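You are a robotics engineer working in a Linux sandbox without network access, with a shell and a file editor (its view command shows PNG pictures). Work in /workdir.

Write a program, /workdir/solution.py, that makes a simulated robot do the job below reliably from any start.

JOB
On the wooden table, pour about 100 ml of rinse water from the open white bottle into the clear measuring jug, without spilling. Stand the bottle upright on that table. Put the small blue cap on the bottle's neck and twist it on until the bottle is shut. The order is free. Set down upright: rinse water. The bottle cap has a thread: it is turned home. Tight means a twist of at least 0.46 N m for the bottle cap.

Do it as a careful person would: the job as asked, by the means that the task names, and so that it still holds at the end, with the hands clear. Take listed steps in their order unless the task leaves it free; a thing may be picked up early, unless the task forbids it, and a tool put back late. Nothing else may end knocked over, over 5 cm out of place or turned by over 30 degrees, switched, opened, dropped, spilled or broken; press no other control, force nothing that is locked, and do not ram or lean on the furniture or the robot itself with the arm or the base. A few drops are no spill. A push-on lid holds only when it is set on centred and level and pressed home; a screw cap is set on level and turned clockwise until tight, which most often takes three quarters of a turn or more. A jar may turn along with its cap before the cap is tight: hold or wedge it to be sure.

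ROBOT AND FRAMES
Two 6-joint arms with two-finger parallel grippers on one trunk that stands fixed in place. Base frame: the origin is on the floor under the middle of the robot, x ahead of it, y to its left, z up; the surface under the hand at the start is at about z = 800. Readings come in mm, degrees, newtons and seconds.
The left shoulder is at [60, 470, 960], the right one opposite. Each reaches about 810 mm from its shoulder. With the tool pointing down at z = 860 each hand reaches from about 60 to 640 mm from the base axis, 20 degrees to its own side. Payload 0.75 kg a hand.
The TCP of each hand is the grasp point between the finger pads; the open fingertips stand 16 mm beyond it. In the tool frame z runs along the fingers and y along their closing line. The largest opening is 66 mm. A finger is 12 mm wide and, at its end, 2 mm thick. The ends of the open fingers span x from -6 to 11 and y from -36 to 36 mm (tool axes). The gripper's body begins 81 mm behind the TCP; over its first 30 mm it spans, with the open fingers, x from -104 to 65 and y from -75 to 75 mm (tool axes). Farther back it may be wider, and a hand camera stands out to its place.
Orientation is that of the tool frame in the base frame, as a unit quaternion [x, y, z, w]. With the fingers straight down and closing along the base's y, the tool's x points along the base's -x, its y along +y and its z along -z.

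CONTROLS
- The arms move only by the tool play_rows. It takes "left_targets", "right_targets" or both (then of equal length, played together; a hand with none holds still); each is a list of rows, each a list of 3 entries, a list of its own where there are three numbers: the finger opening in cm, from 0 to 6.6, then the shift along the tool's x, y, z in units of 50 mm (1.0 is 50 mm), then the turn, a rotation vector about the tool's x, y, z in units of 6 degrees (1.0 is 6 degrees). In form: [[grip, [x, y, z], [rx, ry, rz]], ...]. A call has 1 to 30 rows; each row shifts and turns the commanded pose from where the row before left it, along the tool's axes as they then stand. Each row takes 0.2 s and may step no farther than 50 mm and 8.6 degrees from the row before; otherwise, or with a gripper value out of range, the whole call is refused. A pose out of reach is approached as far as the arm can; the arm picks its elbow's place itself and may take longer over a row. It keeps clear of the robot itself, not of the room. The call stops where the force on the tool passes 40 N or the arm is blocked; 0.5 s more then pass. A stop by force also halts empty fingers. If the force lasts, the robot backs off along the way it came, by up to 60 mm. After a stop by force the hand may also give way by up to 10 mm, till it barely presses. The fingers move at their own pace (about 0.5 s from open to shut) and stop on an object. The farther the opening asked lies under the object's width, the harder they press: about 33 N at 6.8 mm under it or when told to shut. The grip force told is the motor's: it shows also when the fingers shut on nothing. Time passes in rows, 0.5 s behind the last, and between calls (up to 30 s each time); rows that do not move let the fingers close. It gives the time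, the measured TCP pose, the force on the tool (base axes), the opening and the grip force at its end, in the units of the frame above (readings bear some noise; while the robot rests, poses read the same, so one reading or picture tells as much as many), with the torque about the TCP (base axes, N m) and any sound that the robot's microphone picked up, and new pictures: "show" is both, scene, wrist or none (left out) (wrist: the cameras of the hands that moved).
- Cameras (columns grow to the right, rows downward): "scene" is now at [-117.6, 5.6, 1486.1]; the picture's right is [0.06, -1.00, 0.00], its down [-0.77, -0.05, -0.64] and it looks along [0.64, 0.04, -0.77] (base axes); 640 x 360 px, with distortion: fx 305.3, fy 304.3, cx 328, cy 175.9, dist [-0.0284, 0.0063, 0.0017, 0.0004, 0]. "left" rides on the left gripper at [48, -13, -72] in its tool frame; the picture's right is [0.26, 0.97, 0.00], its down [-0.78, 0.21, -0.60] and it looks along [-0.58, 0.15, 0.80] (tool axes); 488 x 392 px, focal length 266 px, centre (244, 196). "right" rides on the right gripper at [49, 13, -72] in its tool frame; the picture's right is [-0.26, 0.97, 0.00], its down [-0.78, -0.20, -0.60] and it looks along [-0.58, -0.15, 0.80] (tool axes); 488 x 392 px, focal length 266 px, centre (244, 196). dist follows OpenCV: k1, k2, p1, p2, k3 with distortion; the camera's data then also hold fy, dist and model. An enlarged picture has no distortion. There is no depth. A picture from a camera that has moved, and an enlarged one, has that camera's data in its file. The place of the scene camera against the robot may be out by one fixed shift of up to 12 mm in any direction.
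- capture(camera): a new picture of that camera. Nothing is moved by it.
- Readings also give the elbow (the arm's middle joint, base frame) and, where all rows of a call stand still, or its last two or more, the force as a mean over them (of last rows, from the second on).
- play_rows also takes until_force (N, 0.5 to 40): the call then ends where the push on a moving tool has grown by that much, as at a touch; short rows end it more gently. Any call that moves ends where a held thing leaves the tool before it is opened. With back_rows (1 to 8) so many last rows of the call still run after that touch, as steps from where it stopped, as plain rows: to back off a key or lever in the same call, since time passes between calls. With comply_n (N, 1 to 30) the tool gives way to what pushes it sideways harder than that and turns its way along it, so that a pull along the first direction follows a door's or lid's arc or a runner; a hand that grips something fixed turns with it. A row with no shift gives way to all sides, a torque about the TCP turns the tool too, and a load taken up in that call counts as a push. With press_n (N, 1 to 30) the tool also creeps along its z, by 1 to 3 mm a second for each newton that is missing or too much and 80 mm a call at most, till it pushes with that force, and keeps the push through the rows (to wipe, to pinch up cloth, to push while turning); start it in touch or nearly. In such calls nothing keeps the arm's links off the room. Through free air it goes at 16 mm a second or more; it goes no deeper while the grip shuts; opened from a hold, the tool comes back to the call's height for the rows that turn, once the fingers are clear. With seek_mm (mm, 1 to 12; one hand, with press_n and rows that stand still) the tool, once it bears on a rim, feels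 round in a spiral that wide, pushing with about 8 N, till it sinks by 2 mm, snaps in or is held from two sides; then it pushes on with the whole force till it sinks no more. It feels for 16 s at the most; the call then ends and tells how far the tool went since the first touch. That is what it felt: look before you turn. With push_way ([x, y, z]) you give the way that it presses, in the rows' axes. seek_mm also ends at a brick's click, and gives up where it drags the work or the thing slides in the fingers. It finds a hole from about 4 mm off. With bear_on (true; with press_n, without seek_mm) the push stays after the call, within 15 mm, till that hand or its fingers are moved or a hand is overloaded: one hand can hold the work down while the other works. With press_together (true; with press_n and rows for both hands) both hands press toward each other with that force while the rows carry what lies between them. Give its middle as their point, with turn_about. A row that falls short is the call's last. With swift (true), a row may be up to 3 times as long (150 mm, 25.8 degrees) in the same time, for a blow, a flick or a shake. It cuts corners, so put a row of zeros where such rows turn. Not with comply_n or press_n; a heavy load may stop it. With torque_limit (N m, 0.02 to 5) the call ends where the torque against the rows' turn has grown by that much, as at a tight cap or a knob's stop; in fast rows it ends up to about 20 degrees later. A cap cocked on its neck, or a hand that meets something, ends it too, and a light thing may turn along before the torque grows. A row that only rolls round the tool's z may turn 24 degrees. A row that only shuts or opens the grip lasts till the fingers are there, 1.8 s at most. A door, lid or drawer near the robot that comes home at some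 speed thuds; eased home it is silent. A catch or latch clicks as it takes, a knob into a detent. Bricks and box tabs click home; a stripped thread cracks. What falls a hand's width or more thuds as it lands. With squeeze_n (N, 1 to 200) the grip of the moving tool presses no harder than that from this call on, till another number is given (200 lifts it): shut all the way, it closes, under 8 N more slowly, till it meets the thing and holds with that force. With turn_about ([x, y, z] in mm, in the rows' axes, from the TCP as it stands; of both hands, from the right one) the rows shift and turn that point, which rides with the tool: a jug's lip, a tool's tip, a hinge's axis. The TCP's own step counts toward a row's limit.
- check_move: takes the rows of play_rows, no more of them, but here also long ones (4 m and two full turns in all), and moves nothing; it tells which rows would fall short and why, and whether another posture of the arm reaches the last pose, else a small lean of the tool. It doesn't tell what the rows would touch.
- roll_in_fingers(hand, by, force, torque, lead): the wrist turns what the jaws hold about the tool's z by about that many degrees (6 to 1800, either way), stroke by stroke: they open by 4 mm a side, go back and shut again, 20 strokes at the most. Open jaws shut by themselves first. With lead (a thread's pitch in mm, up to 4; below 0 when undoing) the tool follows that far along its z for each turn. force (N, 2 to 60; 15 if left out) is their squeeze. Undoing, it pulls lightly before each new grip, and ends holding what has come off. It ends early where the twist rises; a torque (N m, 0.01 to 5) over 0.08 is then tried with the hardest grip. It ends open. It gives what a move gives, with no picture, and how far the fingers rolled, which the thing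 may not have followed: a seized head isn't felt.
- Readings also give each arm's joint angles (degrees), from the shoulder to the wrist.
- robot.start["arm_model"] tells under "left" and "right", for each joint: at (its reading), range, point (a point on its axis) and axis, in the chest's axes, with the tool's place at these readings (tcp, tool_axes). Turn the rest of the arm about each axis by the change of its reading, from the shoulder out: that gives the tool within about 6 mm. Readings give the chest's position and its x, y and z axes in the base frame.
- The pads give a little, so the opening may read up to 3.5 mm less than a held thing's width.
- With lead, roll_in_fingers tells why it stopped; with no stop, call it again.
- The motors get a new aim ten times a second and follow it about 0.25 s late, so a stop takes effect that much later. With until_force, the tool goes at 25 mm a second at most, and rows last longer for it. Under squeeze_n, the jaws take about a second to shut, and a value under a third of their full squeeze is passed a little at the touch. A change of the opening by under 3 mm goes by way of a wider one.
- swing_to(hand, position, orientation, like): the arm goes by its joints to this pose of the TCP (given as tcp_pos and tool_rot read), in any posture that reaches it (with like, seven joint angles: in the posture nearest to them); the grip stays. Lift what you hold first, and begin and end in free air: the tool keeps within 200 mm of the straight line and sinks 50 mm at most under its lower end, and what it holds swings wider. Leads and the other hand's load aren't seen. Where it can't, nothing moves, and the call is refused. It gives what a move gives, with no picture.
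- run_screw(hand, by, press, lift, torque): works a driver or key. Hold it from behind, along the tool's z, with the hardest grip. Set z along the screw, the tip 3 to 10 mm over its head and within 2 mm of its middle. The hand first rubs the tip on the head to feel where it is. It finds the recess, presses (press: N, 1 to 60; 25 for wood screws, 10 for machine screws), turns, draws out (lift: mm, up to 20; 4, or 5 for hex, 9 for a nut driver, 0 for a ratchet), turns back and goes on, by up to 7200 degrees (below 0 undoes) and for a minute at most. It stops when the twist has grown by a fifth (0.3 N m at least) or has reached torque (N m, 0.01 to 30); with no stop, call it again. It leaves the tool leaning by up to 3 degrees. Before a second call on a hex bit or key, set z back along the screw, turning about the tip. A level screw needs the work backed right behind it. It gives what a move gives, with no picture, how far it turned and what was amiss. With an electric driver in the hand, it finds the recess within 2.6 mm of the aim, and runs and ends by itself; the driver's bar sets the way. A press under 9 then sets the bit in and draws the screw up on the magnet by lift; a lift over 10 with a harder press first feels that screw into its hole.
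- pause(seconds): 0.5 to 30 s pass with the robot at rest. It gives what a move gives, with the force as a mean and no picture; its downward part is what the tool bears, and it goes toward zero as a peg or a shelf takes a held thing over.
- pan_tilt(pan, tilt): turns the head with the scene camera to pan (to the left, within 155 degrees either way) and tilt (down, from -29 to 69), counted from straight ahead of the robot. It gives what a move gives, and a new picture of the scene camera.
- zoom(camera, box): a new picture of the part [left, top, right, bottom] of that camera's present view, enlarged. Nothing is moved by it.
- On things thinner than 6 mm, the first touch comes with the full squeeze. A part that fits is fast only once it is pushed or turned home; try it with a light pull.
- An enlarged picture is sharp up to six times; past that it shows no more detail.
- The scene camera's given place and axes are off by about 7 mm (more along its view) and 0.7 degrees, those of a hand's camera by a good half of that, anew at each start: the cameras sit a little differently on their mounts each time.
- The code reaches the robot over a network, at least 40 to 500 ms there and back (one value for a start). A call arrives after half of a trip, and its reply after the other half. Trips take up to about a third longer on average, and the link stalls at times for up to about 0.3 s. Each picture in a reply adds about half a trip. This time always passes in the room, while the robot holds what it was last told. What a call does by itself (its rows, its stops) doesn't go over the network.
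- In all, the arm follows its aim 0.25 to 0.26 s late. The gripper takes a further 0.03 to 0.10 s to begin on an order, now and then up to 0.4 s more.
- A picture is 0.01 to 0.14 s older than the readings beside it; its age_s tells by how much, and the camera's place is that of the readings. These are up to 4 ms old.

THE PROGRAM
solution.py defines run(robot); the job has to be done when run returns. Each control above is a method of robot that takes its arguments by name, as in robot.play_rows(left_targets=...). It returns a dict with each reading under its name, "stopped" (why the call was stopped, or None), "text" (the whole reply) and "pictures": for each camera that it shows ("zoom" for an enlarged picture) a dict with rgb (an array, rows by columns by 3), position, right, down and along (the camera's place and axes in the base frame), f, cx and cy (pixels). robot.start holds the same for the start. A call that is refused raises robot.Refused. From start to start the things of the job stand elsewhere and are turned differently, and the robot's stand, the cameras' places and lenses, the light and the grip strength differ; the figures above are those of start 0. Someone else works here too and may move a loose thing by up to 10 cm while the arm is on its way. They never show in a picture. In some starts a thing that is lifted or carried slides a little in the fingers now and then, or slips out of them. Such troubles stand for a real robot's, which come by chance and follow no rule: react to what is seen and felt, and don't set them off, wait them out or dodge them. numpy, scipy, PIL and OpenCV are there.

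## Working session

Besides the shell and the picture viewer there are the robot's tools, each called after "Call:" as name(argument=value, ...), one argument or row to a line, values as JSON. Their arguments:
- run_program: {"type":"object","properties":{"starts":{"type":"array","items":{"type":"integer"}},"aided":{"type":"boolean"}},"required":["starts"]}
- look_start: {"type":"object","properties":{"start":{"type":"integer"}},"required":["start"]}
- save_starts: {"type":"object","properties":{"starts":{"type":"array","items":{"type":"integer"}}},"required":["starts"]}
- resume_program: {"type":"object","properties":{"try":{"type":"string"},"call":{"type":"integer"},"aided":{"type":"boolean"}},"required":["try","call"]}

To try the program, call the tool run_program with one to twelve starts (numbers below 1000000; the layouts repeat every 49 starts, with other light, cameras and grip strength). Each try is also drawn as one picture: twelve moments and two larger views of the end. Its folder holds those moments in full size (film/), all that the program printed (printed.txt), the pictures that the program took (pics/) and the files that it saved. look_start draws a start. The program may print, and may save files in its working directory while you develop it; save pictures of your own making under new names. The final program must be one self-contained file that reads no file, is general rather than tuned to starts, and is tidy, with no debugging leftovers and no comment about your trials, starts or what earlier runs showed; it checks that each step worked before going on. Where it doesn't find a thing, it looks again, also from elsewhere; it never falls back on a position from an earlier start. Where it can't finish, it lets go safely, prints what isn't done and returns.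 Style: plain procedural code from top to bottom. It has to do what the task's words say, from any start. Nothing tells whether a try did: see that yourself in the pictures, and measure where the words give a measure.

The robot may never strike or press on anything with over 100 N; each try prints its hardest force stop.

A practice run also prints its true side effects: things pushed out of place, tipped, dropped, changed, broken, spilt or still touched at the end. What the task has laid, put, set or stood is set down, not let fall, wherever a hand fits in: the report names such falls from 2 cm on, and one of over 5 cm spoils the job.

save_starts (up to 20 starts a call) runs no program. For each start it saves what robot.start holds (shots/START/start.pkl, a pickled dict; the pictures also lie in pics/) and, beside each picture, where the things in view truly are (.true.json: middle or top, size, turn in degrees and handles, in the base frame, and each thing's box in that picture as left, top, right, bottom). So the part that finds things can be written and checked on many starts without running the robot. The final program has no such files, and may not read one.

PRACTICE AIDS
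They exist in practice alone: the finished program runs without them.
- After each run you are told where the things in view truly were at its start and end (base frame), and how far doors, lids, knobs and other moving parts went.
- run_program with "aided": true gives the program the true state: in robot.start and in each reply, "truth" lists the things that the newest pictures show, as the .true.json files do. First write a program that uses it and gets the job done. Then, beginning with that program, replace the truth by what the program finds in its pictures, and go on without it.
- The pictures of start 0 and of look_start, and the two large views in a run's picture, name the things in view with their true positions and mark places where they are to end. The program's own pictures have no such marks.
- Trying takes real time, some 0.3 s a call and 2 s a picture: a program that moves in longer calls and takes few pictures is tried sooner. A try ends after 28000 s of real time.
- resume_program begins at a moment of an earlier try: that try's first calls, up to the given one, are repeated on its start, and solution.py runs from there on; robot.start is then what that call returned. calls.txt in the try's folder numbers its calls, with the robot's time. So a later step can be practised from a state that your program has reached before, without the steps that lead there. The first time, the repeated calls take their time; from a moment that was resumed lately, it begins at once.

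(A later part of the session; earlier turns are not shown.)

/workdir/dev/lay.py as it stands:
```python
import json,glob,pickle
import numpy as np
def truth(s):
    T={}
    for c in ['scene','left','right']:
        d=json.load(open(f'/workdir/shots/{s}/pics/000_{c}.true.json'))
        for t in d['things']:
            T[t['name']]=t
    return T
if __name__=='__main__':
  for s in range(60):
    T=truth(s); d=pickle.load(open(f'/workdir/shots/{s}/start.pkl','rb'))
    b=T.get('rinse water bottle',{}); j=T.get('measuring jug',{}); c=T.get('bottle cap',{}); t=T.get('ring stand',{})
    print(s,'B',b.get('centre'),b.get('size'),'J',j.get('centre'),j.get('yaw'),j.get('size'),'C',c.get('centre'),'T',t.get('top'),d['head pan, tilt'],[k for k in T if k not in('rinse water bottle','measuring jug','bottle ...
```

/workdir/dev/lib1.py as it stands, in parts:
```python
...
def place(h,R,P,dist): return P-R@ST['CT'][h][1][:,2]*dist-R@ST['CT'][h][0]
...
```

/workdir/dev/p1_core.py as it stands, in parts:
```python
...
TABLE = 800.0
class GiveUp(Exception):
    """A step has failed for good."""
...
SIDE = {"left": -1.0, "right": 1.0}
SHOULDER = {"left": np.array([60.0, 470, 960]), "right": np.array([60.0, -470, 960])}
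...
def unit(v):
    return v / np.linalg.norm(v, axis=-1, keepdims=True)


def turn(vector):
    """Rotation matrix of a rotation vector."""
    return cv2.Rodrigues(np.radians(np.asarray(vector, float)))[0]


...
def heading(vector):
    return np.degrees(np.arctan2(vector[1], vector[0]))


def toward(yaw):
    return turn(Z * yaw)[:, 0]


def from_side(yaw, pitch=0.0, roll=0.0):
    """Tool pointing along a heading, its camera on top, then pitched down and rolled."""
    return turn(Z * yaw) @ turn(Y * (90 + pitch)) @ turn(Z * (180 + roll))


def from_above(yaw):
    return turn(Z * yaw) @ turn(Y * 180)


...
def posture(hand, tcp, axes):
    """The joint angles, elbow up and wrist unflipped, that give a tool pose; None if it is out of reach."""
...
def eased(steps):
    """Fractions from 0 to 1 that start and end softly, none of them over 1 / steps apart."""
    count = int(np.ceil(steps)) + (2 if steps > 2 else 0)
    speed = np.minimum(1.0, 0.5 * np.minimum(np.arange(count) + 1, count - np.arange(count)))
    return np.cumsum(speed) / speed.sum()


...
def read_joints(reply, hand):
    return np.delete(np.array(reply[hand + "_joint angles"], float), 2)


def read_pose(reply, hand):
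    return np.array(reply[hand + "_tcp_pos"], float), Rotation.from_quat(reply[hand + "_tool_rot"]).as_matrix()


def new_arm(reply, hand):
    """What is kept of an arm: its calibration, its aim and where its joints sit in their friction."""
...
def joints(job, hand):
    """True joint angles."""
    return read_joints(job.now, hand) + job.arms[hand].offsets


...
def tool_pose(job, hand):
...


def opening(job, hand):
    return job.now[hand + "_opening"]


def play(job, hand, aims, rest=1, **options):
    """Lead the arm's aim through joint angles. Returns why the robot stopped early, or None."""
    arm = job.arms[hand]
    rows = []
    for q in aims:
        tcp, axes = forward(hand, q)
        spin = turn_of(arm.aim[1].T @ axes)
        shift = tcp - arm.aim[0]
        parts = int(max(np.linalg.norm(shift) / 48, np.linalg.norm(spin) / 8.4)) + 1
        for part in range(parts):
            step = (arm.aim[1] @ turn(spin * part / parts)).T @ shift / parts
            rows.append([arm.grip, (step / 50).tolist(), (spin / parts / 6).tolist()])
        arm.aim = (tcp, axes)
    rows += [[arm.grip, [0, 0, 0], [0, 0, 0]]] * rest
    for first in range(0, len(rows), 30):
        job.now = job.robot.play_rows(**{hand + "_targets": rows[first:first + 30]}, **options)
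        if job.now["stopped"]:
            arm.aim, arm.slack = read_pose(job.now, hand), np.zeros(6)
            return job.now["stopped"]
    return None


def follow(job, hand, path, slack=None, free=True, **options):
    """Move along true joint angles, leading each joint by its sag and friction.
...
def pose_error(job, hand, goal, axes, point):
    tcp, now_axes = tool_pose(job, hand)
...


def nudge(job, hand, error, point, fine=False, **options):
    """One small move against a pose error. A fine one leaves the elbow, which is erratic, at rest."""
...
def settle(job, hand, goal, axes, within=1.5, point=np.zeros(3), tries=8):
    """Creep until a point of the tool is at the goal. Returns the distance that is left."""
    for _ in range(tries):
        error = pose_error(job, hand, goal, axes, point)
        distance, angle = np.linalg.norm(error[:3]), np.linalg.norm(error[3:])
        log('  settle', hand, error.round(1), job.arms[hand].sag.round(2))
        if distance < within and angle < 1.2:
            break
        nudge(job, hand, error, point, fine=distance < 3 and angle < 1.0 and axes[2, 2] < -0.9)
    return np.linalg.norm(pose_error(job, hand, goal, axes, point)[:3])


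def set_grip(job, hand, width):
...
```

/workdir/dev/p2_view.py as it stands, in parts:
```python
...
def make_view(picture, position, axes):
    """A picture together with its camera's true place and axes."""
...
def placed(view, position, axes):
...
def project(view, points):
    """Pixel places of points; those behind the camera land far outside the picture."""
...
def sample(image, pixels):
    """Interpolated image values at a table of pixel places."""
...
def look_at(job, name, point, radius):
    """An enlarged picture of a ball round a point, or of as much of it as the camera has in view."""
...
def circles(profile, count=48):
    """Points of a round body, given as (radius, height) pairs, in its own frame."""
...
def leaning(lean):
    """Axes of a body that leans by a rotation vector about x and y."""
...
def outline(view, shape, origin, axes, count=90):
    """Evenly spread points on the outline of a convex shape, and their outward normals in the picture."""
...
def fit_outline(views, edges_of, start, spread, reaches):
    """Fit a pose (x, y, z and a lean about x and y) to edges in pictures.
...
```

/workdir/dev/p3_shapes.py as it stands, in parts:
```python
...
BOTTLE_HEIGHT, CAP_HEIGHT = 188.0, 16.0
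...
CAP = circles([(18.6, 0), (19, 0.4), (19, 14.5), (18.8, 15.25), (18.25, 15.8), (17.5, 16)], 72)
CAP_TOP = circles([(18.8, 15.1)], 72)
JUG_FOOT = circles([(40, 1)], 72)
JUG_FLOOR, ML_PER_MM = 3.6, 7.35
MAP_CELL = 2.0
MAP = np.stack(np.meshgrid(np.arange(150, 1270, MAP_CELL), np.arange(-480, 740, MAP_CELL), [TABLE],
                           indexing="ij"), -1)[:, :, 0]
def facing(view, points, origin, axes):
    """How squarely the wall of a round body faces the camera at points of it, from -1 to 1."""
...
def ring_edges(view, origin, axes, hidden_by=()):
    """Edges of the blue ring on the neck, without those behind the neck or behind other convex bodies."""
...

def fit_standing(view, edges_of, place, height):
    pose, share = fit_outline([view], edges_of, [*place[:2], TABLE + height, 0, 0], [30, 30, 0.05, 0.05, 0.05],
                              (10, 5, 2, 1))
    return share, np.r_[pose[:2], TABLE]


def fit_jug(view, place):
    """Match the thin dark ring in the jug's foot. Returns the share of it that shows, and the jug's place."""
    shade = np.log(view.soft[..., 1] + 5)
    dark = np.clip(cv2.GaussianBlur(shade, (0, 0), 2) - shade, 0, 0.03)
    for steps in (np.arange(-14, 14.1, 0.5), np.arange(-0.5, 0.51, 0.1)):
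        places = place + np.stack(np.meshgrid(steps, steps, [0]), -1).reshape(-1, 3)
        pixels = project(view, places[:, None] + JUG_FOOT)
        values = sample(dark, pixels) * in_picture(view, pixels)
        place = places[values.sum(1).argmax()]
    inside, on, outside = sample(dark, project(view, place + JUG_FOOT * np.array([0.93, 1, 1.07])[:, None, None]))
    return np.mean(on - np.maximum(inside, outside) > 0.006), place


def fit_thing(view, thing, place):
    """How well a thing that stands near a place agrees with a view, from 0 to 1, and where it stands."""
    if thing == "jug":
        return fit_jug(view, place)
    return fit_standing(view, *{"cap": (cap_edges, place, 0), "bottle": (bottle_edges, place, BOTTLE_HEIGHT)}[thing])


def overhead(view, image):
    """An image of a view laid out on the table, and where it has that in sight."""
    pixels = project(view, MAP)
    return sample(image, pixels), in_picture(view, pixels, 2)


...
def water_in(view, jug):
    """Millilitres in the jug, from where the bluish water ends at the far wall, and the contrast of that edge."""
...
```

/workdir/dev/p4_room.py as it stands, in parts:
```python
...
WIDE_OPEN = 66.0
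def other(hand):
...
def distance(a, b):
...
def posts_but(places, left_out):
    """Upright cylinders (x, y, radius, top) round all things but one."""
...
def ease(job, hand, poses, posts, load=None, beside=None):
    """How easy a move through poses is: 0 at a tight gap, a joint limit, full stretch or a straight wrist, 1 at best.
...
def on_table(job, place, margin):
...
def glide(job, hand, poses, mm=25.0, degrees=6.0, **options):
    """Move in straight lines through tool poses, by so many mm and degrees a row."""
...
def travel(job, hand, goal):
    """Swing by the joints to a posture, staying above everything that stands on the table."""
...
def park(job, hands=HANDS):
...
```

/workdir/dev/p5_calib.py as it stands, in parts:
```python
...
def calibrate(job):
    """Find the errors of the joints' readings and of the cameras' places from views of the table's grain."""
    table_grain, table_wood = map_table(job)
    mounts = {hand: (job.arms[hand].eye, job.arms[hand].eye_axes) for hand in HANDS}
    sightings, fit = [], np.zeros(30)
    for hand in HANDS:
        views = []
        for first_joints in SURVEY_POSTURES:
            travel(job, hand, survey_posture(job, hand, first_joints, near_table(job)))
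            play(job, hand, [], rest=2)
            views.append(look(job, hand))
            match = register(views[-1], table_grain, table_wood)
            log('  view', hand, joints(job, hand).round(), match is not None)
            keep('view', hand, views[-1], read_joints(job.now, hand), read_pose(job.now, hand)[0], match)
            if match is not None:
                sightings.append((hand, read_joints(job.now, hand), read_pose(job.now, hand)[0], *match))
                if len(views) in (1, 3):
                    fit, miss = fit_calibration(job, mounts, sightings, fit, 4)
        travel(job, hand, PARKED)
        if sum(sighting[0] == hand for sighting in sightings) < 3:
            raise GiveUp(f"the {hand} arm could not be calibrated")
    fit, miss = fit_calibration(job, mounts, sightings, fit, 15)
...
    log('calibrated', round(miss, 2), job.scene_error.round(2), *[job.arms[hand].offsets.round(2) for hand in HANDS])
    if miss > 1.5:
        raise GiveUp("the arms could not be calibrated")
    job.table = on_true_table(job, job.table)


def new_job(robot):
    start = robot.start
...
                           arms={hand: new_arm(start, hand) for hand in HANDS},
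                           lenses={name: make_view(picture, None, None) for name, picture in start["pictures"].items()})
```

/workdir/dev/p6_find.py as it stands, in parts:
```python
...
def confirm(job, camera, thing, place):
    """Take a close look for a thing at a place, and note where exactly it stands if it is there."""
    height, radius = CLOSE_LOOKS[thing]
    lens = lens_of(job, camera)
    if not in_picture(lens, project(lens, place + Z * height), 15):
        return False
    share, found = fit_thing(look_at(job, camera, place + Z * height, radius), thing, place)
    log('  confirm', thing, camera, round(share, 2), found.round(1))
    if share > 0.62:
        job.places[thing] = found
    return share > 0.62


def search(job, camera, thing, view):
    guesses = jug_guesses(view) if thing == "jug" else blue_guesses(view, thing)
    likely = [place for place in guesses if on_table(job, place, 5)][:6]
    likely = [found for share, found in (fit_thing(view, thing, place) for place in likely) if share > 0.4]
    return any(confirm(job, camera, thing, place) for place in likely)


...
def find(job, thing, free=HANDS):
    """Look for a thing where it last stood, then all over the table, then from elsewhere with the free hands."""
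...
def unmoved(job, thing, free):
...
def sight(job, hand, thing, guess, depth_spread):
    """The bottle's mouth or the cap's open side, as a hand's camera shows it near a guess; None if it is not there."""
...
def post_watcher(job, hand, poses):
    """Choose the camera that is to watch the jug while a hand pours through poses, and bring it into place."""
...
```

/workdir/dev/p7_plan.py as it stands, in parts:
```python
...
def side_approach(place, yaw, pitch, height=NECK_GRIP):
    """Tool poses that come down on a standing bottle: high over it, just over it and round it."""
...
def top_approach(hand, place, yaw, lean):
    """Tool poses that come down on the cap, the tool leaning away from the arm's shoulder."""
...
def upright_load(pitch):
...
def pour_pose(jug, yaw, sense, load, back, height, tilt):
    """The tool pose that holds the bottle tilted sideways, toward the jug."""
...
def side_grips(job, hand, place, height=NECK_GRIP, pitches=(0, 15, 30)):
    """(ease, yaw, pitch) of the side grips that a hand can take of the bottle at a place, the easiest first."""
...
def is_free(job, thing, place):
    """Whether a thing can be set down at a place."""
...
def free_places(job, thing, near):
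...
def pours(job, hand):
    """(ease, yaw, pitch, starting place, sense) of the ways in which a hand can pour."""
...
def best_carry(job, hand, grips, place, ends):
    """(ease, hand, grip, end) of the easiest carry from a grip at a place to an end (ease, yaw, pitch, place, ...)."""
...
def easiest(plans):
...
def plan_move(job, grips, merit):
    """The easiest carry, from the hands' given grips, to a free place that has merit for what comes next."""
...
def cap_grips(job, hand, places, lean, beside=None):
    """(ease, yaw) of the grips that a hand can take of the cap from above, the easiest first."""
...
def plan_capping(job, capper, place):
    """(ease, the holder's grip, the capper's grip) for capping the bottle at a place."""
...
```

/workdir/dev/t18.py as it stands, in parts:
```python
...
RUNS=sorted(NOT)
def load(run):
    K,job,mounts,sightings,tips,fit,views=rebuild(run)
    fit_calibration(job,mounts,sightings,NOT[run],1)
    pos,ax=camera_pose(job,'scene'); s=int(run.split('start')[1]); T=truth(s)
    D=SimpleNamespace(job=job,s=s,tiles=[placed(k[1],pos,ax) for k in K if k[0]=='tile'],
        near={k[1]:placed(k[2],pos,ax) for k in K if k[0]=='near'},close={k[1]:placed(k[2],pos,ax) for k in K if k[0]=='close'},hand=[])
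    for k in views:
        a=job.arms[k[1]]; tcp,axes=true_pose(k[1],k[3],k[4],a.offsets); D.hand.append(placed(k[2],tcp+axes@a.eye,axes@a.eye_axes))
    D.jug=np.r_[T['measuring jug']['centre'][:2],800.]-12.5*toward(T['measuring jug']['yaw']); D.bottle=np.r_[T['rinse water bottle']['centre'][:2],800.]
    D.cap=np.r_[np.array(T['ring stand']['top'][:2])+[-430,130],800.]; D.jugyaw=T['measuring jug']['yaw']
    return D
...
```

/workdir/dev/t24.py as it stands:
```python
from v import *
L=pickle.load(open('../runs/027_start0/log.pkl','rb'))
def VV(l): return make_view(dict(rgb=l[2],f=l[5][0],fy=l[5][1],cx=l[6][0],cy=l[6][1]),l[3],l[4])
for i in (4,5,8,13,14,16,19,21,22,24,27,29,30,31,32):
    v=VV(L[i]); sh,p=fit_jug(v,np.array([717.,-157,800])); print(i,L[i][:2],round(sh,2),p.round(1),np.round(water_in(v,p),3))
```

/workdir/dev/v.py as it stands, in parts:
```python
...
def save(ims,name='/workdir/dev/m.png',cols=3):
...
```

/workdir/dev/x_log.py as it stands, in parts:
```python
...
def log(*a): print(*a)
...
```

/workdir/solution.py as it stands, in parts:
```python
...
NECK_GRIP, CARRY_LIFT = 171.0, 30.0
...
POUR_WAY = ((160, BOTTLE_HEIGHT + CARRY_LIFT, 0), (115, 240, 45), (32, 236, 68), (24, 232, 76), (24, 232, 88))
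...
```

```bash
cd /workdir/dev && cat > t25.py <<'E'
from t18 import *
L=pickle.load(open('../runs/027_start0/log.pkl','rb'))
def VV(l): return make_view(dict(rgb=l[2],f=l[5][0],fy=l[5][1],cx=l[6][0],cy=l[6][1]),l[3],l[4])
def prof(v,p,side):
    a=np.radians(heading(p-v.position)+side+np.linspace(-50,50,45)); r=np.arange(30,76,.2)[:,None]
    d=unit((p-v.position)*[1,1,0])*(1 if side==0 else -1)
    P=p+np.stack([48*np.cos(a),48*np.sin(a),0*a+2],-1)+(r-48)[...,None]*d
    return r[:,0],np.median(sample(v.blue,project(v,P)),1)
items=[(VV(L[14]),[717.9,-152.3]),(VV(L[31]),[717.9,-152.3]),(VV(L[13]),[720.9,-149.5]),(VV(L[32]),[720.9,-149.5])]
for run in RUNS[1::2]:
    D=load(run); v=D.close['measuring jug']; items.append((v,fit_jug(v,D.jug)[1][:2]))
ims=[]
for v,p in items:
    im=np.full((300,470,3),255,np.uint8); p=np.r_[p,800]
    for x in range(30,76,5): cv2.line(im,((x-30)*10,0),((x-30)*10,300),(220,220,220) if x!=50 else (150,150,150))
    for side,col in ((180,(255,0,0)),(0,(0,0,255))):
        r,b=prof(v,p,side); base=prof(v,p,180)[1][-20:].mean()
        cv2.polylines(im,[np.c_[(r-30)*10,270-(b-base)*1200].astype(np.int32)],False,col,1)
    cv2.putText(im,'elev %d'%np.degrees(np.arcsin(unit(v.position-p)[2])),(300,20),0,.6,(0,0,0)); ims.append(im)
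save(ims,cols=3)
E
python t25.py
```

```text
(no output)
```

View /workdir/dev/m.png

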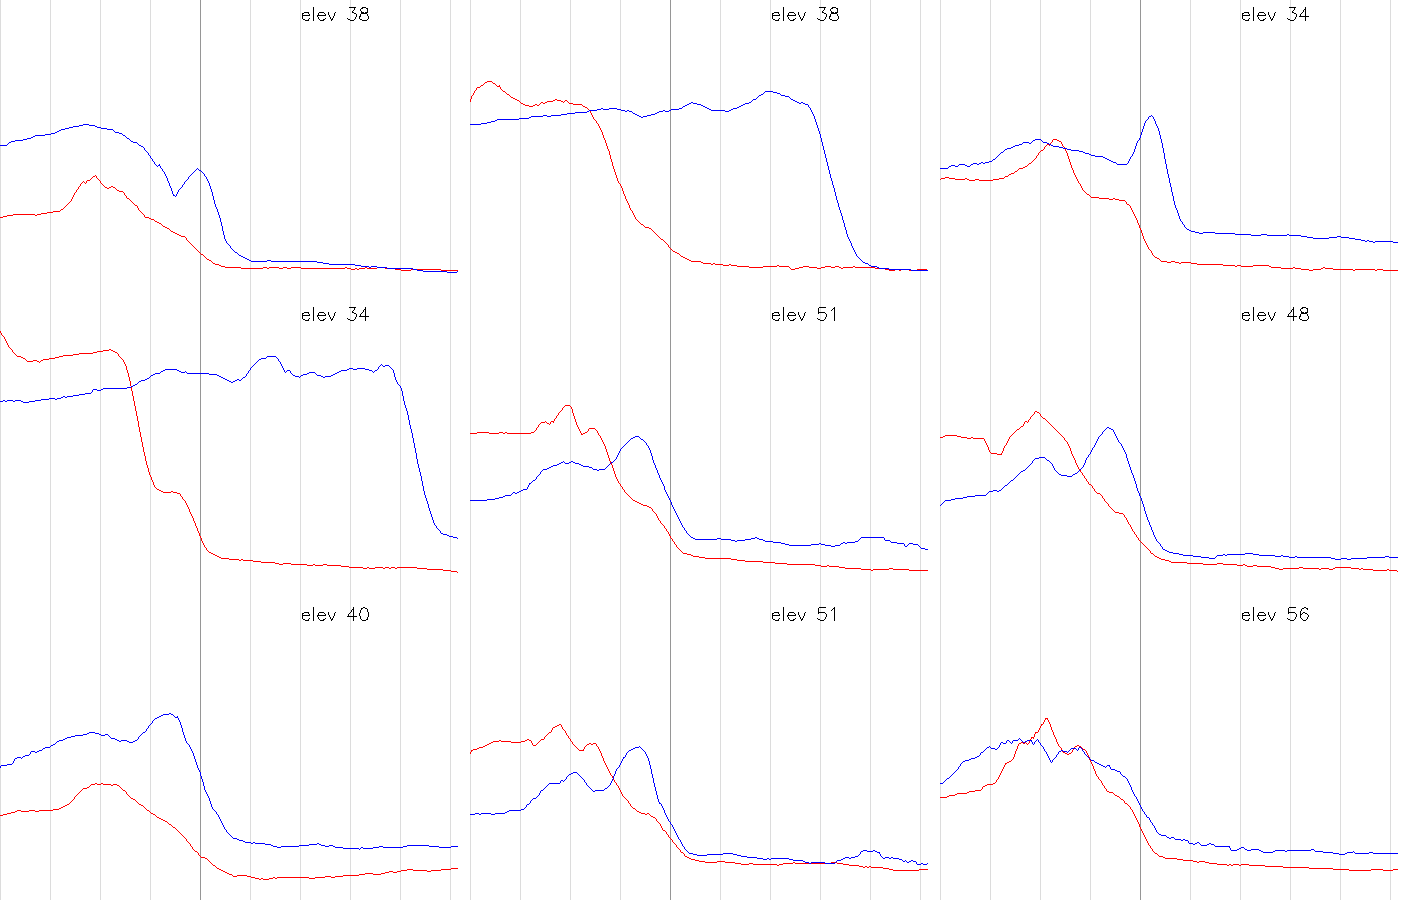

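```bash
cd /workdir/dev && python - <<'E'
s=open('p3_shapes.py').read()
s=s.replace('JUG_FOOT = circles([(40, 1)], 72)\n','JUG_FOOT, WATER_FOOT = circles([(40, 1)], 72), circles([(47, 4.5)], 72)\n')
s=s.replace('''def fit_standing(view, edges_of, place, height):
''','''def water_edges(view, origin, axes):
    """The near edge of the water on the jug's floor."""
    points, normals = outline(view, WATER_FOOT, origin, axes, 120)
    near = facing(view, points, origin, axes) > 0.1
    return [(points[near], normals[near], view.blue, 0.05)]


def fit_standing(view, edges_of, place, height):
''').replace('def fit_jug(view, place):','def fit_jug_foot(view, place):')
a=s.index('    if thing == "jug":'); b=s.index('def overhead')
s=s[:a]+'''    edges_of, height = {"bottle": (bottle_edges, BOTTLE_HEIGHT), "cap": (cap_edges, 0), "jug": (water_edges, 0)}[thing]
    pose, share = fit_outline([view], edges_of, [*place[:2], TABLE + height, 0, 0], [30, 30, 0.05, 0.05, 0.05],
                              (10, 5, 2, 1))
    if thing == "jug" and share < GOOD_FIT:
        return fit_jug_foot(view, place)
    return share, np.r_[pose[:2], TABLE]


'''+s[b:]
a=s.index('def fit_standing'); b=s.index('def fit_jug_foot')
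s=s[:a]+s[b:]
s=s.replace('MAP_CELL = 2.0\n','GOOD_FIT = 0.62\nMAP_CELL = 2.0\n')
open('p3_shapes.py','w').write(s)
s=open('p6_find.py').read().replace('> 0.62','>= GOOD_FIT'); open('p6_find.py','w').write(s)
E
sed -i "s/fit_jug(v,np/fit_thing(v,'jug',np/" t24.py; python t24.py; python t20.py | grep jug
```

```text
4 ('empty', 'scene') 0.32 [ 717.5 -150.9  800. ] [84.525  0.004]
5 ('empty', 'left') 0.76 [ 722.1 -148.7  800. ] [11.025  0.074]
8 ('76', 'left') 1.0 [ 721.3 -150.4  800. ] [11.025  0.076]
13 ('76', 'left') 1.0 [ 720.9 -149.5  800. ] [11.025  0.078]
14 ('76', 'scene') 0.85 [ 717.9 -152.3  800. ] [8.82 0.05]
16 ('79', 'left') 0.96 [ 721.  -149.8  800. ] [12.495  0.076]
19 ('79', 'left') 0.79 [ 721.4 -149.4  800. ] [38.955  0.044]
21 ('79', 'left') 0.73 [ 721.4 -149.6  800. ] [41.16   0.056]
22 ('79', 'scene') 0.66 [ 717.9 -152.3  800. ] [27.93   0.041]
24 ('81', 'left') 0.88 [ 720.5 -148.9  800. ] [53.655  0.06 ]
27 ('81', 'left') 0.95 [ 720.6 -148.8  800. ] [74.235  0.052]
29 ('81', 'left') 0.88 [ 720.7 -149.   800. ] [74.235  0.051]
30 ('81', 'scene') 0.7 [ 718.  -152.2  800. ] [84.525  0.042]
31 ('end', 'scene') 0.75 [ 717.7 -152.2  800. ] [83.055  0.073]
32 ('end', 'left') 0.84 [ 721.2 -148.9  800. ] [88.935  0.11 ]
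0 jug 0.99 [3.4 7.3]  tiles [(0.94, 11.0, 7.9), (0.94, 10.0, 7.9), (0.94, 7.0, 7.9), (0.94, 3.0, 7.9), (0.39, 314.0, 315.2), (0.36, 314.0, 315.1)] 2.0
2 jug 0.97 [9.5 1.1]  tiles [(1.0, 16.0, 9.7), (1.0, 16.0, 9.7), (1.0, 14.0, 9.7), (1.0, 14.0, 9.7), (0.24, 241.0, 246.5), (0.24, 206.0, 201.8)] 1.5
12 jug 0.97 [-2.9 -3.8]  tiles [(0.97, 6.0, 4.8), (0.96, 7.0, 4.7), (0.94, 6.0, 4.9), (0.93, 7.0, 4.8), (0.67, 287.0, 273.2), (0.65, 287.0, 272.9)] 1.9
19 jug 0.88 [-1.5  1. ]  tiles [(0.9, 2.0, 1.8), (0.63, 5.0, 1.0), (0.63, 3.0, 1.0), (0.63, 2.0, 1.0), (0.35, 355.0, 349.5), (0.18, 430.0, 425.6)] 1.6
24 jug 0.97 [ 3.8 -0.6]  tiles [(0.94, 10.0, 3.8), (0.92, 8.0, 3.9), (0.79, 9.0, 4.0), (0.78, 9.0, 3.8), (0.68, 451.0, 449.0), (0.66, 450.0, 449.2)] 2.0
34 jug 0.93 [-2.7 -2.3]  tiles [(0.83, 5.0, 4.4), (0.83, 3.0, 3.6), (0.83, 2.0, 3.6), (0.83, 2.0, 3.6), (0.83, 1.0, 3.6), (0.82, 4.0, 4.0)] 1.8
36 jug 0.86 [2.4 4.2]  tiles [(0.89, 5.0, 4.7), (0.89, 4.0, 4.7), (0.85, 7.0, 4.8), (0.85, 7.0, 4.8), (0.85, 6.0, 4.8), (0.85, 5.0, 4.8)] 2.0
44 jug 0.90 [0.2 4.5]  tiles [(0.94, 6.0, 4.5), (0.38, 367.0, 365.2), (0.29, 369.0, 376.6), (0.19, 385.0, 373.3), (0.17, 344.0, 352.9), (0.14, 877.0, 867.1)] 2.1
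46 jug 1.00 [-1.2 -2.2]  tiles [(0.96, 4.0, 2.6), (0.96, 3.0, 2.6), (0.96, 2.0, 2.6), (0.96, 0.0, 2.6), (0.69, 473.0, 461.8), (0.68, 883.0, 878.2)] 2.4
5 jug 0.89 [-0.4  0.4]  tiles [(0.97, 5.0, 0.7), (0.97, 4.0, 0.7), (0.97, 3.0, 0.7), (0.97, 2.0, 0.7), (0.43, 267.0, 261.0), (0.21, 319.0, 323.0)] 3.5
```

```bash
cd /workdir/dev && python - <<'E'
s=open('p3_shapes.py').read()
a=s.index('def fit_thing'); b=s.index('def overhead')
s=s[:a]+'''def fit_thing(view, thing, place, wet):
    """How well a thing that stands near a place agrees with a view, from 0 to 1, and where it stands."""
    if thing == "jug" and not wet:
        return fit_jug_foot(view, place)
    edges_of, height = {"bottle": (bottle_edges, BOTTLE_HEIGHT), "cap": (cap_edges, 0), "jug": (water_edges, 0)}[thing]
    pose, share = fit_outline([view], edges_of, [*place[:2], TABLE + height, 0, 0], [30, 30, 0.05, 0.05, 0.05],
                              (10, 5, 2, 1))
    if thing == "jug" and share < GOOD_FIT:
        return fit_jug_foot(view, place)
    return share, np.r_[pose[:2], TABLE]


'''+s[b:]
s=s.replace("GOOD_FIT = 0.62","GOOD_FIT = 0.6")
open('p3_shapes.py','w').write(s)
s=open('p6_find.py').read()
s=s.replace('''    share, found = fit_thing(look_at(job, camera, place + Z * height, radius), thing, place)
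''','''    view = look_at(job, camera, place + Z * height, radius)
    share, found = fit_thing(view, thing, place, bool(job.shots))
    keep('confirm', thing, camera, view, place, found, share)
''')
s=s.replace('''    likely = [place for place in guesses if on_table(job, place, 5)][:6]
    likely = [found for share, found in (fit_thing(view, thing, place) for place in likely) if share > 0.4]
    return any(confirm(job, camera, thing, place) for place in likely)
''','''    guesses = [place for place in guesses if on_table(job, place, 5)][:6]
    fits = sorted((fit_thing(view, thing, place, bool(job.shots)) for place in guesses), key=lambda fit: -fit[0])
    return any(confirm(job, camera, thing, place) for share, place in fits if share > 0.4)
''')
open('p6_find.py','w').write(s)
s=open('p5_calib.py').read()
a=s.index('\n\ndef new_job'); s=s[:a]
s=s.replace("            keep('view', hand, views[-1], read_joints(job.now, hand), read_pose(job.now, hand)[0], match)\n","").replace("            log('  view', hand, joints(job, hand).round(), match is not None)\n","")
s=s.replace("    keep('calibration', mounts, sightings, fit, job.scene_pose, job.table)\n","")
open('p5_calib.py','w').write(s)
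s=open('p1_core.py').read()
s=s.replace('''        if job.now["stopped"]:
''','''        if job.now["stopped"]:
            log('STOPPED', hand, job.now["text"])
''')
s=s.replace('''        log('  settle', hand, error.round(1), job.arms[hand].sag.round(2))
''','')
s=s.replace('''    return np.linalg.norm(pose_error(job, hand, goal, axes, point)[:3])
''','''    log('  settled', hand, _, pose_error(job, hand, goal, axes, point).round(1), job.arms[hand].sag.round(2))
    return np.linalg.norm(pose_error(job, hand, goal, axes, point)[:3])
''')
s+='''

def relax(job, hand):
    """Bring the aim back to where the arm is, so that it no longer presses on anything."""
    q = joints(job, hand)
    follow(job, hand, [q, q], slack=np.zeros(6), free=False)
'''
open('p1_core.py','w').write(s)
E
cat > p8_pour.py <<'E'


# ---------------------------------------------------------------- handling the bottle

def rise_clear(job, hand):
    """Open the hand, and lift it above everything on the table."""
    job.arms[hand].load = None
    set_grip(job, hand, WIDE_OPEN)
    tcp, axes = tool_pose(job, hand)
    upright = axes[2, 2] < -0.88
    back = toward(heading(tcp - SHOULDER[hand])) * 50 if upright else toward(heading(axes[:, 2])) * 40
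    first, last = (45, OVER_NECK) if upright else (max(TABLE + 216 - tcp[2], 0), 325)
    glide(job, hand, [(tcp + Z * first, axes)], mm=12, free=False)
    glide(job, hand, [(np.r_[tcp[:2], max(TABLE + last, tcp[2] + first)] - back, axes)])


def close_on_bottle(job, hand, yaw, pitch, height):
    """Come down on the bottle, watching it, and grip it at a height. False if things are not as planned."""
    def mouth_near(guess, depth_spread):
        return sight(job, hand, "bottle", guess, depth_spread)

    travel(job, hand, posture(hand, *side_approach(job.places["bottle"], yaw, pitch)[0]))
    if not unmoved(job, "jug", [other(hand)]):
        return False
    mouth = mouth_near(job.places["bottle"] + Z * BOTTLE_HEIGHT, 0.5)
    if mouth is None:
        return False
    axes = from_side(yaw, pitch)
    for level, within in ((216, 3.0), (NECK_GRIP, 1.5)):
        goal = mouth + Z * (level - BOTTLE_HEIGHT)
        glide(job, hand, [(goal, axes)], mm=15)
        settle(job, hand, goal, axes, within)
        mouth = mouth_near(mouth, 2.0)
        if mouth is None:
            rise_clear(job, hand)
            return False
    job.places["bottle"] = np.r_[mouth[:2], TABLE]
    for level in np.linspace(NECK_GRIP, height, 3)[1:] if height < NECK_GRIP else [height]:
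        settle(job, hand, mouth + Z * (level - BOTTLE_HEIGHT), axes, 1.2)
    set_grip(job, hand, 0)
    log('gripped', hand, opening(job, hand), job.now[hand + '_grasp_force'], job.now['clock'])
    narrowest, widest = (28.5, 32.5) if height == NECK_GRIP else (48, 64)
    if not narrowest < opening(job, hand) < widest:
        rise_clear(job, hand)
        return False
    return True


def slide_in_fingers(job, hand, pitch):
    """Note where the bottle now sits in the hand. Returns how far it has slid down; None if it is gone."""
    arm = job.arms[hand]
    mouth, axes = arm.load
    tcp, tool_axes = tool_pose(job, hand)
    view = look_at(job, hand, tcp + tool_axes @ (mouth - axes[:, 2] * 18), 42)
    view = placed(view, axes.T @ (arm.eye - mouth), axes.T @ arm.eye_axes)
    pose, share = fit_outline([view], held_ring_edges, np.zeros(5), [0.7, 1.5, 10, 0.5, 0.5], (12, 4, 1.5, 0.7))
    keep('held', hand, view, pose, share)
    if opening(job, hand) < 20:
        return None
    if share > 0.4:
        arm.load = mouth + axes @ pose[:3], axes
    slide = (upright_load(pitch)[0] - arm.load[0]) @ axes[:, 2]
    log('  in hand', hand, round(share, 2), pose.round(1), 'slide', round(slide, 1), 'opening', opening(job, hand), job.now['clock'])
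    return slide


def held_at(job, hand, place, yaw, lift):
    """The tool pose that holds the bottle upright, so far above a place on the table."""
    mouth, axes = job.arms[hand].load
    tool_axes = turn(Z * yaw) @ axes.T
    return place + Z * (BOTTLE_HEIGHT + lift) - tool_axes @ mouth, tool_axes


def set_down(job, hand, place, yaw):
    """Lower the bottle until the table bears it, and let go."""
    glide(job, hand, [held_at(job, hand, place, yaw, 10)], mm=8)
    settle(job, hand, *held_at(job, hand, place, yaw, 8), 3.0, tries=3)
    for depth in (6, 11, 16, 21):
        glide(job, hand, [held_at(job, hand, place, yaw, -depth)], mm=4, free=False)
        above = tool_pose(job, hand)[0][2] - held_at(job, hand, place, yaw, 0)[0][2]
        log('  down', depth, round(above, 1))
        if above + depth > 8 and above < 5:
            break
    job.places["bottle"] = place
    rise_clear(job, hand)


def carry(job, hand, grip, end):
    """Pick the bottle up by its neck and carry it low over the table. False if it is not held at the end."""
    _, yaw, pitch = grip
    if not close_on_bottle(job, hand, yaw, pitch, NECK_GRIP):
        return False
    start, job.arms[hand].load = job.places["bottle"], upright_load(pitch)
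    if not unmoved(job, "jug", [other(hand)]):
        rise_clear(job, hand)
        return False
    slide_in_fingers(job, hand, pitch)
    for _ in range(3):
        glide(job, hand, [held_at(job, hand, start, yaw, CARRY_LIFT)], mm=8)
        log('  lift', (tool_pose(job, hand)[0] - held_at(job, hand, start, yaw, 0)[0]).round(1))
        if tool_pose(job, hand)[0][2] > held_at(job, hand, start, yaw, CARRY_LIFT - 7)[0][2]:
            break
    return carry_on(job, hand, grip, end)


def carry_on(job, hand, grip, end):
    """Carry the held bottle in stages to an end of a plan. False if it has slipped and is no longer held."""
    start, (_, yaw, pitch) = job.places["bottle"], grip
    stages = int(distance(start, end[3]) / 130) + 1
    for stage in range(stages + 1):
        place, now_yaw = start + (end[3] - start) * stage / stages, yaw + (end[1] - yaw) * stage / stages
        if stage:
            glide(job, hand, [held_at(job, hand, place, now_yaw, CARRY_LIFT)], mm=18, degrees=5)
        job.places["bottle"] = place
        slide = slide_in_fingers(job, hand, pitch)
        if slide is None:
            rise_clear(job, hand)
            return False
        if slide > 8 and is_free(job, "bottle", place):
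            set_down(job, hand, place, now_yaw)
            return False
    return True


def move_bottle(job, merit):
    """Stand the bottle at a place that has more merit than where it is."""
    grips = {hand: side_grips(job, hand, job.places["bottle"]) for hand in HANDS}
    score, hand, grip, end = plan_move(job, {hand: grips[hand] for hand in HANDS if grips[hand]}, merit)
    log('move', score, hand, grip, end)
    if score <= 0:
        raise GiveUp("no hand can bring the bottle to where it is needed")
    if carry(job, hand, grip, end):
        set_down(job, hand, end[3], end[1])


# ---------------------------------------------------------------- pouring

WANTED_ML = 100.0
FIRST_TILT, SHOT_SECONDS = 79.5, 3.0
# A shot yields so much more for each further degree of tilt; the water that stays lies a degree lower for each so much.
SHOT_ML_PER_DEGREE, HELD_ML_PER_DEGREE = 12.0, 19.0


def read_jug(job, camera):
    """Millilitres in the jug once the water is still; None if the camera does not find the jug where it stood."""
    readings = []
    for _ in range(6):
        job.now = job.robot.pause(seconds=1.5)
        jug = job.places["jug"]
        view = look_at(job, camera, jug + Z * 10, 65)
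        share, place = fit_thing(view, "jug", jug, True)
        ml, contrast = water_in(view, place)
        log('  level', camera, round(share, 2), place.round(1), round(ml, 1), round(contrast, 3), job.now['clock'])
        keep('level', camera, view, jug, place, share, ml)
        if share >= GOOD_FIT and contrast > 0.02:
            readings.append(ml)
        if len(readings) > 1 and abs(readings[-1] - readings[-2]) < 3:
            break
    return np.mean(readings[-2:]) if readings else None


def next_tilt(shots):
    """The tilt for the next shot, from the earlier ones' (tilt, ml in the jug afterward)."""
    if not shots:
        return FIRST_TILT
    (tilt, ml), before = shots[-1], shots[-2][1] if len(shots) > 1 else 0.0
    last = max(ml - before, 0.0)
    return min(tilt + last / HELD_ML_PER_DEGREE + (min(WANTED_ML - ml, 50) - last) / SHOT_ML_PER_DEGREE, POUR_WAY[-1][2])


def enough_poured(job):
    return bool(job.shots) and job.shots[-1][1] is not None and job.shots[-1][1] > 0.92 * WANTED_ML


def pour_shots(job, hand, end, watcher, tolerated_slide):
    """Tilt the held bottle in short shots until the jug holds enough, or until the grip or the jug has shifted."""
    _, yaw, pitch, _, sense = end
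    jug, arm = job.places["jug"], job.arms[hand]

    def pose(back, height, tilt):
        return pour_pose(jug, yaw, sense, arm.load, back, height, tilt)

    glide(job, hand, [pose(*POUR_WAY[1]), pose(*POUR_WAY[2])], mm=15, degrees=4)
    while len(job.shots) < 8:
        settle(job, hand, *pose(*POUR_WAY[2]), 2.5, tries=3)
        if job.shots and job.shots[-1][1] is None:
            job.shots[-1][1] = read_jug(job, watcher)
            log('SHOT', job.shots)
            if job.shots[-1][1] is None or enough_poured(job):
                break
        slide = slide_in_fingers(job, hand, pitch)
        if slide is None or slide > tolerated_slide or not unmoved(job, "jug", []):
            break
        job.shots.append([next_tilt(job.shots), None])
        glide(job, hand, [pose(*POUR_WAY[-1][:2], job.shots[-1][0])], mm=4, degrees=2)
        log('  tilted', round(job.shots[-1][0], 2), np.degrees(np.arccos((tool_pose(job, hand)[1] @ arm.load[1])[2, 2])).round(2), job.now['clock'])
        job.now = job.robot.pause(seconds=SHOT_SECONDS)
        keep('stream', look_at(job, watcher, jug + Z * 140, 130), look_at(job, hand, tool_pose(job, hand)[0], 70))
        glide(job, hand, [pose(*POUR_WAY[2])], mm=8, degrees=4)
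    glide(job, hand, [pose(*POUR_WAY[1]), pose(*POUR_WAY[0])], mm=15, degrees=5)


def pour_water(job):
    """Pour the water and stand the bottle down again, if possible where it can be capped."""
    for attempt in range(12):
        park(job)
        for thing in ("bottle", "jug"):
            find(job, thing)
        ways = {hand: pours(job, hand) for hand in HANDS}

        def plan_from(place):
            return easiest(best_carry(job, hand, side_grips(job, hand, place) if ways[hand] else [], place, ways[hand])
                           for hand in HANDS)

        score, hand, grip, end = plan_from(job.places["bottle"])
        log('pour plan', score, hand, grip, end, job.now['clock'])
        if score <= 0:
            move_bottle(job, lambda place: plan_from(place)[0])
            continue
        if not carry(job, hand, grip, end):
            continue
        _, yaw, pitch, place, sense = end
        tolerated_slide = 3.0 + attempt / 2
        if slide_in_fingers(job, hand, pitch) < tolerated_slide:
            poses = [pour_pose(job.places["jug"], yaw, sense, job.arms[hand].load, *step) for step in POUR_WAY]
            watcher = post_watcher(job, hand, poses)
            if unmoved(job, "jug", []):
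                pour_shots(job, hand, end, watcher, tolerated_slide)
            park(job, [other(hand)])
        if enough_poured(job):
            return stand_for_capping(job, hand, end)
        if slide_in_fingers(job, hand, pitch) is None:
            rise_clear(job, hand)
        else:
            set_down(job, hand, place, yaw)
    raise GiveUp("the pour could not be completed")
E
cat > p9_cap.py <<'E'


# ---------------------------------------------------------------- capping

SEATED = 8.0
FIRM_TWIST, LEAST_TWIST = 0.78, 0.6


def capping_merit(job, place):
    return max(plan_capping(job, capper, place)[0] for capper in HANDS)


def stand_for_capping(job, hand, held):
    """Set the held bottle down, at a place that suits the capping if the hand can reach one."""
    grip = (1.0, *held[1:3])
    score, _, _, end = plan_move(job, {hand: [grip]}, lambda place: capping_merit(job, place))
    log('stand', score, end)
    end = end if score > 0 else held
    if carry_on(job, hand, grip, end):
        set_down(job, hand, end[3], end[1])


def cap_in_fingers(job, hand):
    """Note where the cap sits in the hand. Returns its pose (open side and lean); None if it is gone."""
    arm = job.arms[hand]
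    tcp, axes = tool_pose(job, hand)
    guess = tcp + axes @ arm.load
    view = look_at(job, hand, guess, 36)
    lean = np.degrees([axes[1, 2], -axes[0, 2]])
    pose, share = max((fit_outline([view], held_cap_edges, np.r_[guess, lean + axes[:2, 1] * pivot], [5, 5, 5, 8, 8],
                                   (5, 2, 0.7, 0.5)) for pivot in (0, -7, 7)), key=lambda fit: fit[1])
    log('  cap in hand', round(share, 2), (axes.T @ (pose[:3] - tcp)).round(1), 'lean', pose[3:].round(1), 'pivot', (axes[:2, :2].T @ (pose[3:] - lean)).round(1), opening(job, hand))
    keep('cap', hand, view, pose, share)
    if opening(job, hand) < 30 or share < 0.35:
        return None, view
    arm.load = axes.T @ (pose[:3] - tcp)
    return pose, view


def close_on_cap(job, hand, yaw, lean):
    """Come down on the cap, watching it, and grip it. False if it is not where it was, or was missed."""
    over, near, at = top_approach(hand, np.zeros(3) + job.places["cap"], yaw, lean)
    planned, axes = job.places["cap"], over[1]
    travel(job, hand, posture(hand, *over))
    cap = sight(job, hand, "cap", planned, 0.5)
    if cap is None or not unmoved(job, "jug", []):
        return False
    glide(job, hand, [(near[0] + cap - planned, axes)])
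    settle(job, hand, near[0] + cap - planned, axes, 2.5)
    for clearance in (12, 0):
        cap = sight(job, hand, "cap", cap, 2.0)
        if cap is None:
            rise_clear(job, hand)
            return False
        goal = at[0] + cap - planned + Z * clearance
        glide(job, hand, [(goal, axes)], mm=10)
        settle(job, hand, goal, axes, 1.2, tries=5)
    set_grip(job, hand, 0)
    log('cap gripped', opening(job, hand), job.now['clock'])
    if not 34 < opening(job, hand) < 39:
        rise_clear(job, hand)
        return False
    tcp, axes = tool_pose(job, hand)
    job.arms[hand].load, job.places["cap"] = axes.T @ (cap - tcp), np.r_[cap[:2], TABLE]
    return True


def lay_cap(job, hand, place, axes):
    """Lay the held cap on the table."""
    tcp = place - axes @ job.arms[hand].load
    glide(job, hand, [(tcp + Z * 12, axes)], mm=15)
    settle(job, hand, tcp + Z * 8, axes, 2.5, tries=3)
    glide(job, hand, [(tcp - Z * 4, axes)], mm=4, free=False)
    job.places["cap"] = place
    rise_clear(job, hand)


def fetch_cap(job):
    """Bring a cap that cannot be gripped from straight above nearer, with a leaning hand."""
    start = job.places["cap"]
    score, yaw, lean, hand = max((*cap_grips(job, hand, job.places, lean)[0], lean, hand)
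                                 for hand in HANDS for lean in (0, 15, 28))
    axes = top_approach(hand, start, yaw, lean)[0][1]
    for place in free_places(job, "cap", start) if score > 0 else []:
        low_way = [(point + Z * 55, axes) for point in (start, place)]
        if (cap_grips(job, hand, {**job.places, "cap": place}, 0)[0][0] > 0.8
                and ease(job, hand, low_way + top_approach(hand, place, yaw, 0)[:0], posts_but(job.places, "cap")) > 0):
            if close_on_cap(job, hand, yaw, lean):
                glide(job, hand, low_way, mm=15)
                lay_cap(job, hand, place, axes)
            return
    raise GiveUp("the cap is out of reach")


def wound_back(hand, q):
    """A posture with the last joint wound back, so that it has a long way to turn clockwise."""
    return np.r_[q[:5], -150 * SIDE[hand]]


def cap_over_neck(job, hand, mouth):
    """The held cap's pose and the bottle's mouth, both from one picture; None for what is not found."""
    cap, view = cap_in_fingers(job, hand)
    if cap is None:
        return None, None
    hiding = [cap[:3] + CAP @ leaning(cap[3:]).T]
    pose, share = fit_outline([view], lambda *seen: ring_edges(*seen, hiding), np.r_[mouth, 0, 0], [5, 5, 2, 0.3, 0.3],
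                              (6, 2, 0.7, 0.5))
    log('  neck', round(share, 2), pose[:3].round(1), 'cap-neck', (cap[:3] - pose[:3]).round(1))
    return cap, pose[:3] if share > 0.4 else None


def seat_cap(job, hand):
    """Hook the held cap over the neck at a slant, level it and push it down. Returns whether it is seated."""
    arm, mouth = job.arms[hand], job.places["bottle"] + Z * BOTTLE_HEIGHT
    level = from_above(heading(-tool_pose(job, hand)[1][:, 0]))
    slanted, aside = level @ turn(Y * -8), level[:, 0] * 1.5

    def push(goal, axes, fine):
        nudge(job, hand, pose_error(job, hand, goal, axes, arm.load), arm.load, free=False, fine=fine)

    for _ in range(4):
        for height, within in ((12, 2.5), (5, 1.0), (5, 1.0)):
            glide(job, hand, [(mouth + aside + Z * height - slanted @ arm.load, slanted)], mm=10) if height > 5 else None
            settle(job, hand, mouth + aside + Z * height, slanted, within, arm.load)
            cap, mouth = cap_over_neck(job, hand, mouth)
            if mouth is None:
                return False
        push(mouth + aside - Z * 4, slanted, True)
        push(mouth - aside - Z * 5, slanted, True)
        push(mouth - aside / 2 - Z * 8, level, False)
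        push(mouth - Z * 13, level, False)
        cap, _ = cap_in_fingers(job, hand)
        if cap is None:
            return False
        log('seated?', (cap[:3] - mouth).round(1), cap[3:].round(1), job.now['clock'])
        if mouth[2] - cap[2] > SEATED and np.linalg.norm(cap[3:]) < 3.5:
            return True
        glide(job, hand, [(mouth + Z * 10 - level @ arm.load, level)], mm=5, free=False)
    return False


def twist_of(job, hand):
    """The twist with which the hand turns the cap clockwise, in N m."""
    return float(job.now[hand + "_ft_torque"] @ read_pose(job.now, hand)[1][:, 2]) * -1


def roll(job, hand, degrees):
    """Roll the tool about its axis, clockwise as seen from behind, leaving the other joints' aims as they are."""
    aim = posture(hand, *job.arms[hand].aim)
    play(job, hand, [aim + np.r_[np.zeros(5), SIDE[hand] * degrees * t] for t in eased(max(abs(degrees) / 8, 1))], rest=2)


def twist_tight(job, hand):
    """Turn the seated cap clockwise, taking new grips as needed. Returns the twist reached and the angle turned."""
    turned, twists = 0.0, [0.0]
    while turned < 900 and max(twists) < FIRM_TWIST:
        if SIDE[hand] * read_joints(job.now, hand)[5] > 145:
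            set_grip(job, hand, 50)
            roll(job, hand, -240)
            set_grip(job, hand, 0)
        step = 5.0 if twists[-1] > 0.25 else 12.0
        roll(job, hand, step)
        turned += step
        twists.append(twist_of(job, hand))
        log('  twist', turned, round(twists[-1], 2), job.now[other(hand) + '_ft_torque'], opening(job, hand), opening(job, other(hand)), (tool_pose(job, hand)[0]).round(1), round(tool_pose(job, other(hand))[0][2], 1), job.now.get('sound', ''))
        if len(twists) > 8 and min(twists[-8:]) > 0.3 and max(twists[-4:]) < max(twists[-8:-4]) + 0.02:
            break
    return max(twists), turned


def let_go_of_bottle(job, capper):
    for hand in (capper, other(capper)):
        relax(job, hand)
        rise_clear(job, hand)
        park(job, [hand])


def cap_is_on(job):
    """Whether a camera shows the cap level and low on the neck of the standing bottle."""
    find(job, "bottle")
    guess = job.places["bottle"] + Z * (BOTTLE_HEIGHT - 11)
    view = look_at(job, "scene", guess, 40)
    pose, share = fit_outline([view], cap_edges, [*guess, 0, 0], [1, 1, 4, 2, 2], (5, 2, 1))
    log('final', round(share, 2), (pose[:3] - guess).round(1), pose[3:].round(1))
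    keep('final', view, pose)
    return share > 0.5 and abs(pose[2] - guess[2]) < 5


def shut_bottle(job):
    """Hold the bottle with one hand, and with the other put the cap on and twist it tight."""
    for _ in range(10):
        park(job)
        for thing in ("bottle", "jug", "cap"):
            find(job, thing)
        if max(cap_grips(job, hand, {"cap": job.places["cap"]}, 0)[0][0] for hand in HANDS) < 0.15:
            fetch_cap(job)
            continue
        score, hold, grip, capper = easiest((*plan_capping(job, hand, job.places["bottle"]), hand) for hand in HANDS)
        log('cap plan', score, hold, grip, capper, job.now['clock'])
        if score <= 0.05:
            move_bottle(job, lambda place: capping_merit(job, place))
            continue
        holder = other(capper)
        if not close_on_bottle(job, holder, *hold[1:], SHOULDER_GRIP):
            continue
        if not close_on_cap(job, capper, grip[1], 0):
            rise_clear(job, holder)
            continue
        over, near, _ = top_approach(capper, job.places["cap"], grip[1], 0)
        glide(job, capper, [near], mm=10)
        cap, _ = cap_in_fingers(job, capper)
        glide(job, capper, [over], mm=20)
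        above = posture(capper, job.places["bottle"] + Z * OVER_NECK, from_above(0))
        travel(job, capper, wound_back(capper, above))
        if not seat_cap(job, capper):
            raise GiveUp("the cap could not be seated")
        tcp, axes = tool_pose(job, holder)
        glide(job, holder, [(tcp - Z * 15, axes)], mm=5, free=False)
        twist, turned = twist_tight(job, capper)
        cap_in_fingers(job, capper)
        log('twisted', twist, turned)
        let_go_of_bottle(job, capper)
        if twist < LEAST_TWIST or not cap_is_on(job):
            raise GiveUp("the cap is not tight")
        return
    raise GiveUp("the cap could not be put on")


# ---------------------------------------------------------------- the job

def new_job(robot):
    start = robot.start
    return SimpleNamespace(robot=robot, now=start, scene_error=np.zeros(6), places={}, shots=[],
                           arms={hand: new_arm(start, hand) for hand in HANDS},
                           lenses={name: make_view(picture, None, None) for name, picture in start["pictures"].items()})


def run(robot):
    job = new_job(robot)
    debug_start(job)
    try:
        park(job)
        calibrate(job)
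        find(job, "cap")
        pour_water(job)
        shut_bottle(job)
        print(f"Done: about {job.shots[-1][1]:.0f} ml poured, the bottle stands upright and its cap is tight.")
    except GiveUp as reason:
        print("Not done:", reason)
    finally:
        dump()
E
cat > x_log.py <<'E'

import pickle, time
np.set_printoptions(suppress=True, linewidth=220, legacy='1.25')
KEPT=[]; JOB=[]
def debug_start(job): JOB.append(job)
def log(*a): print(*a, flush=True)
def slim(o):
    if isinstance(o,SimpleNamespace) and hasattr(o,'rgb'): return dict(view=1,rgb=o.rgb,position=o.position,axes=o.axes,f=o.focal[0],fy=o.focal[1],cx=o.centre[0],cy=o.centre[1],dist=o.dist)
    return o
def keep(*a): KEPT.append(tuple(slim(o) for o in a))
def dump():
    print('cpu',round(time.process_time()))
    for job in JOB: KEPT.append(('job',{k:v for k,v in vars(job).items() if k not in('robot','now','lenses')}))
    pickle.dump(KEPT,open('log.pkl','wb'))
E
python -c "import numpy; print(numpy.__version__)"; grep -n "Tz" -r ../runs/02[2-4]*/printed.txt | tail -12 | cut -c1-220
```

```text
2.3.5
../runs/024_start0/printed.txt:17:-2 q7 -112.3 z 996.4 Tz 0.31 op 45.3 RT 0.23 Rz 957.2 None 
../runs/024_start0/printed.txt:18:-3 q7 -112.3 z 996.4 Tz 0.48 op 45.3 RT 0.34 Rz 957.2 None 
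../runs/024_start0/printed.txt:19:-4 q7 -111.9 z 996.4 Tz 0.6 op 45.3 RT 0.44 Rz 957.2 None 
../runs/024_start0/printed.txt:20:-5 q7 -110.3 z 996.3 Tz 0.48 op 44.3 RT 0.26 Rz 957.8 None 
../runs/024_start0/printed.txt:21:-6 q7 -110.0 z 996.3 Tz 0.7 op 44.3 RT 0.49 Rz 957.9 None 
../runs/024_start0/printed.txt:22:-7 q7 -108.6 z 996.2 Tz 0.68 op 44.2 RT 0.47 Rz 957.9 None 
../runs/024_start0/printed.txt:23:-8 q7 -107.9 z 996.4 Tz 0.68 op 44.2 RT 0.47 Rz 958.0 None 
../runs/024_start0/printed.txt:24:-9 q7 -106.4 z 996.5 Tz 0.62 op 44.0 RT 0.46 Rz 958.3 None 
../runs/024_start0/printed.txt:25:-10 q7 -105.3 z 996.7 Tz 0.54 op 44.0 RT 0.49 Rz 958.4 None 
../runs/024_start0/printed.txt:26:-11 q7 -103.9 z 996.8 Tz 0.51 op 44.0 RT 0.44 Rz 958.5 None 
../runs/024_start0/printed.txt:27:-12 q7 -102.9 z 996.9 Tz 0.48 op 44.0 RT 0.44 Rz 958.6 None 
../runs/024_start0/printed.txt:28:-13 q7 -101.9 z 996.9 Tz 0.45 op 44.0 RT 0.39 Rz 958.6 None 
```

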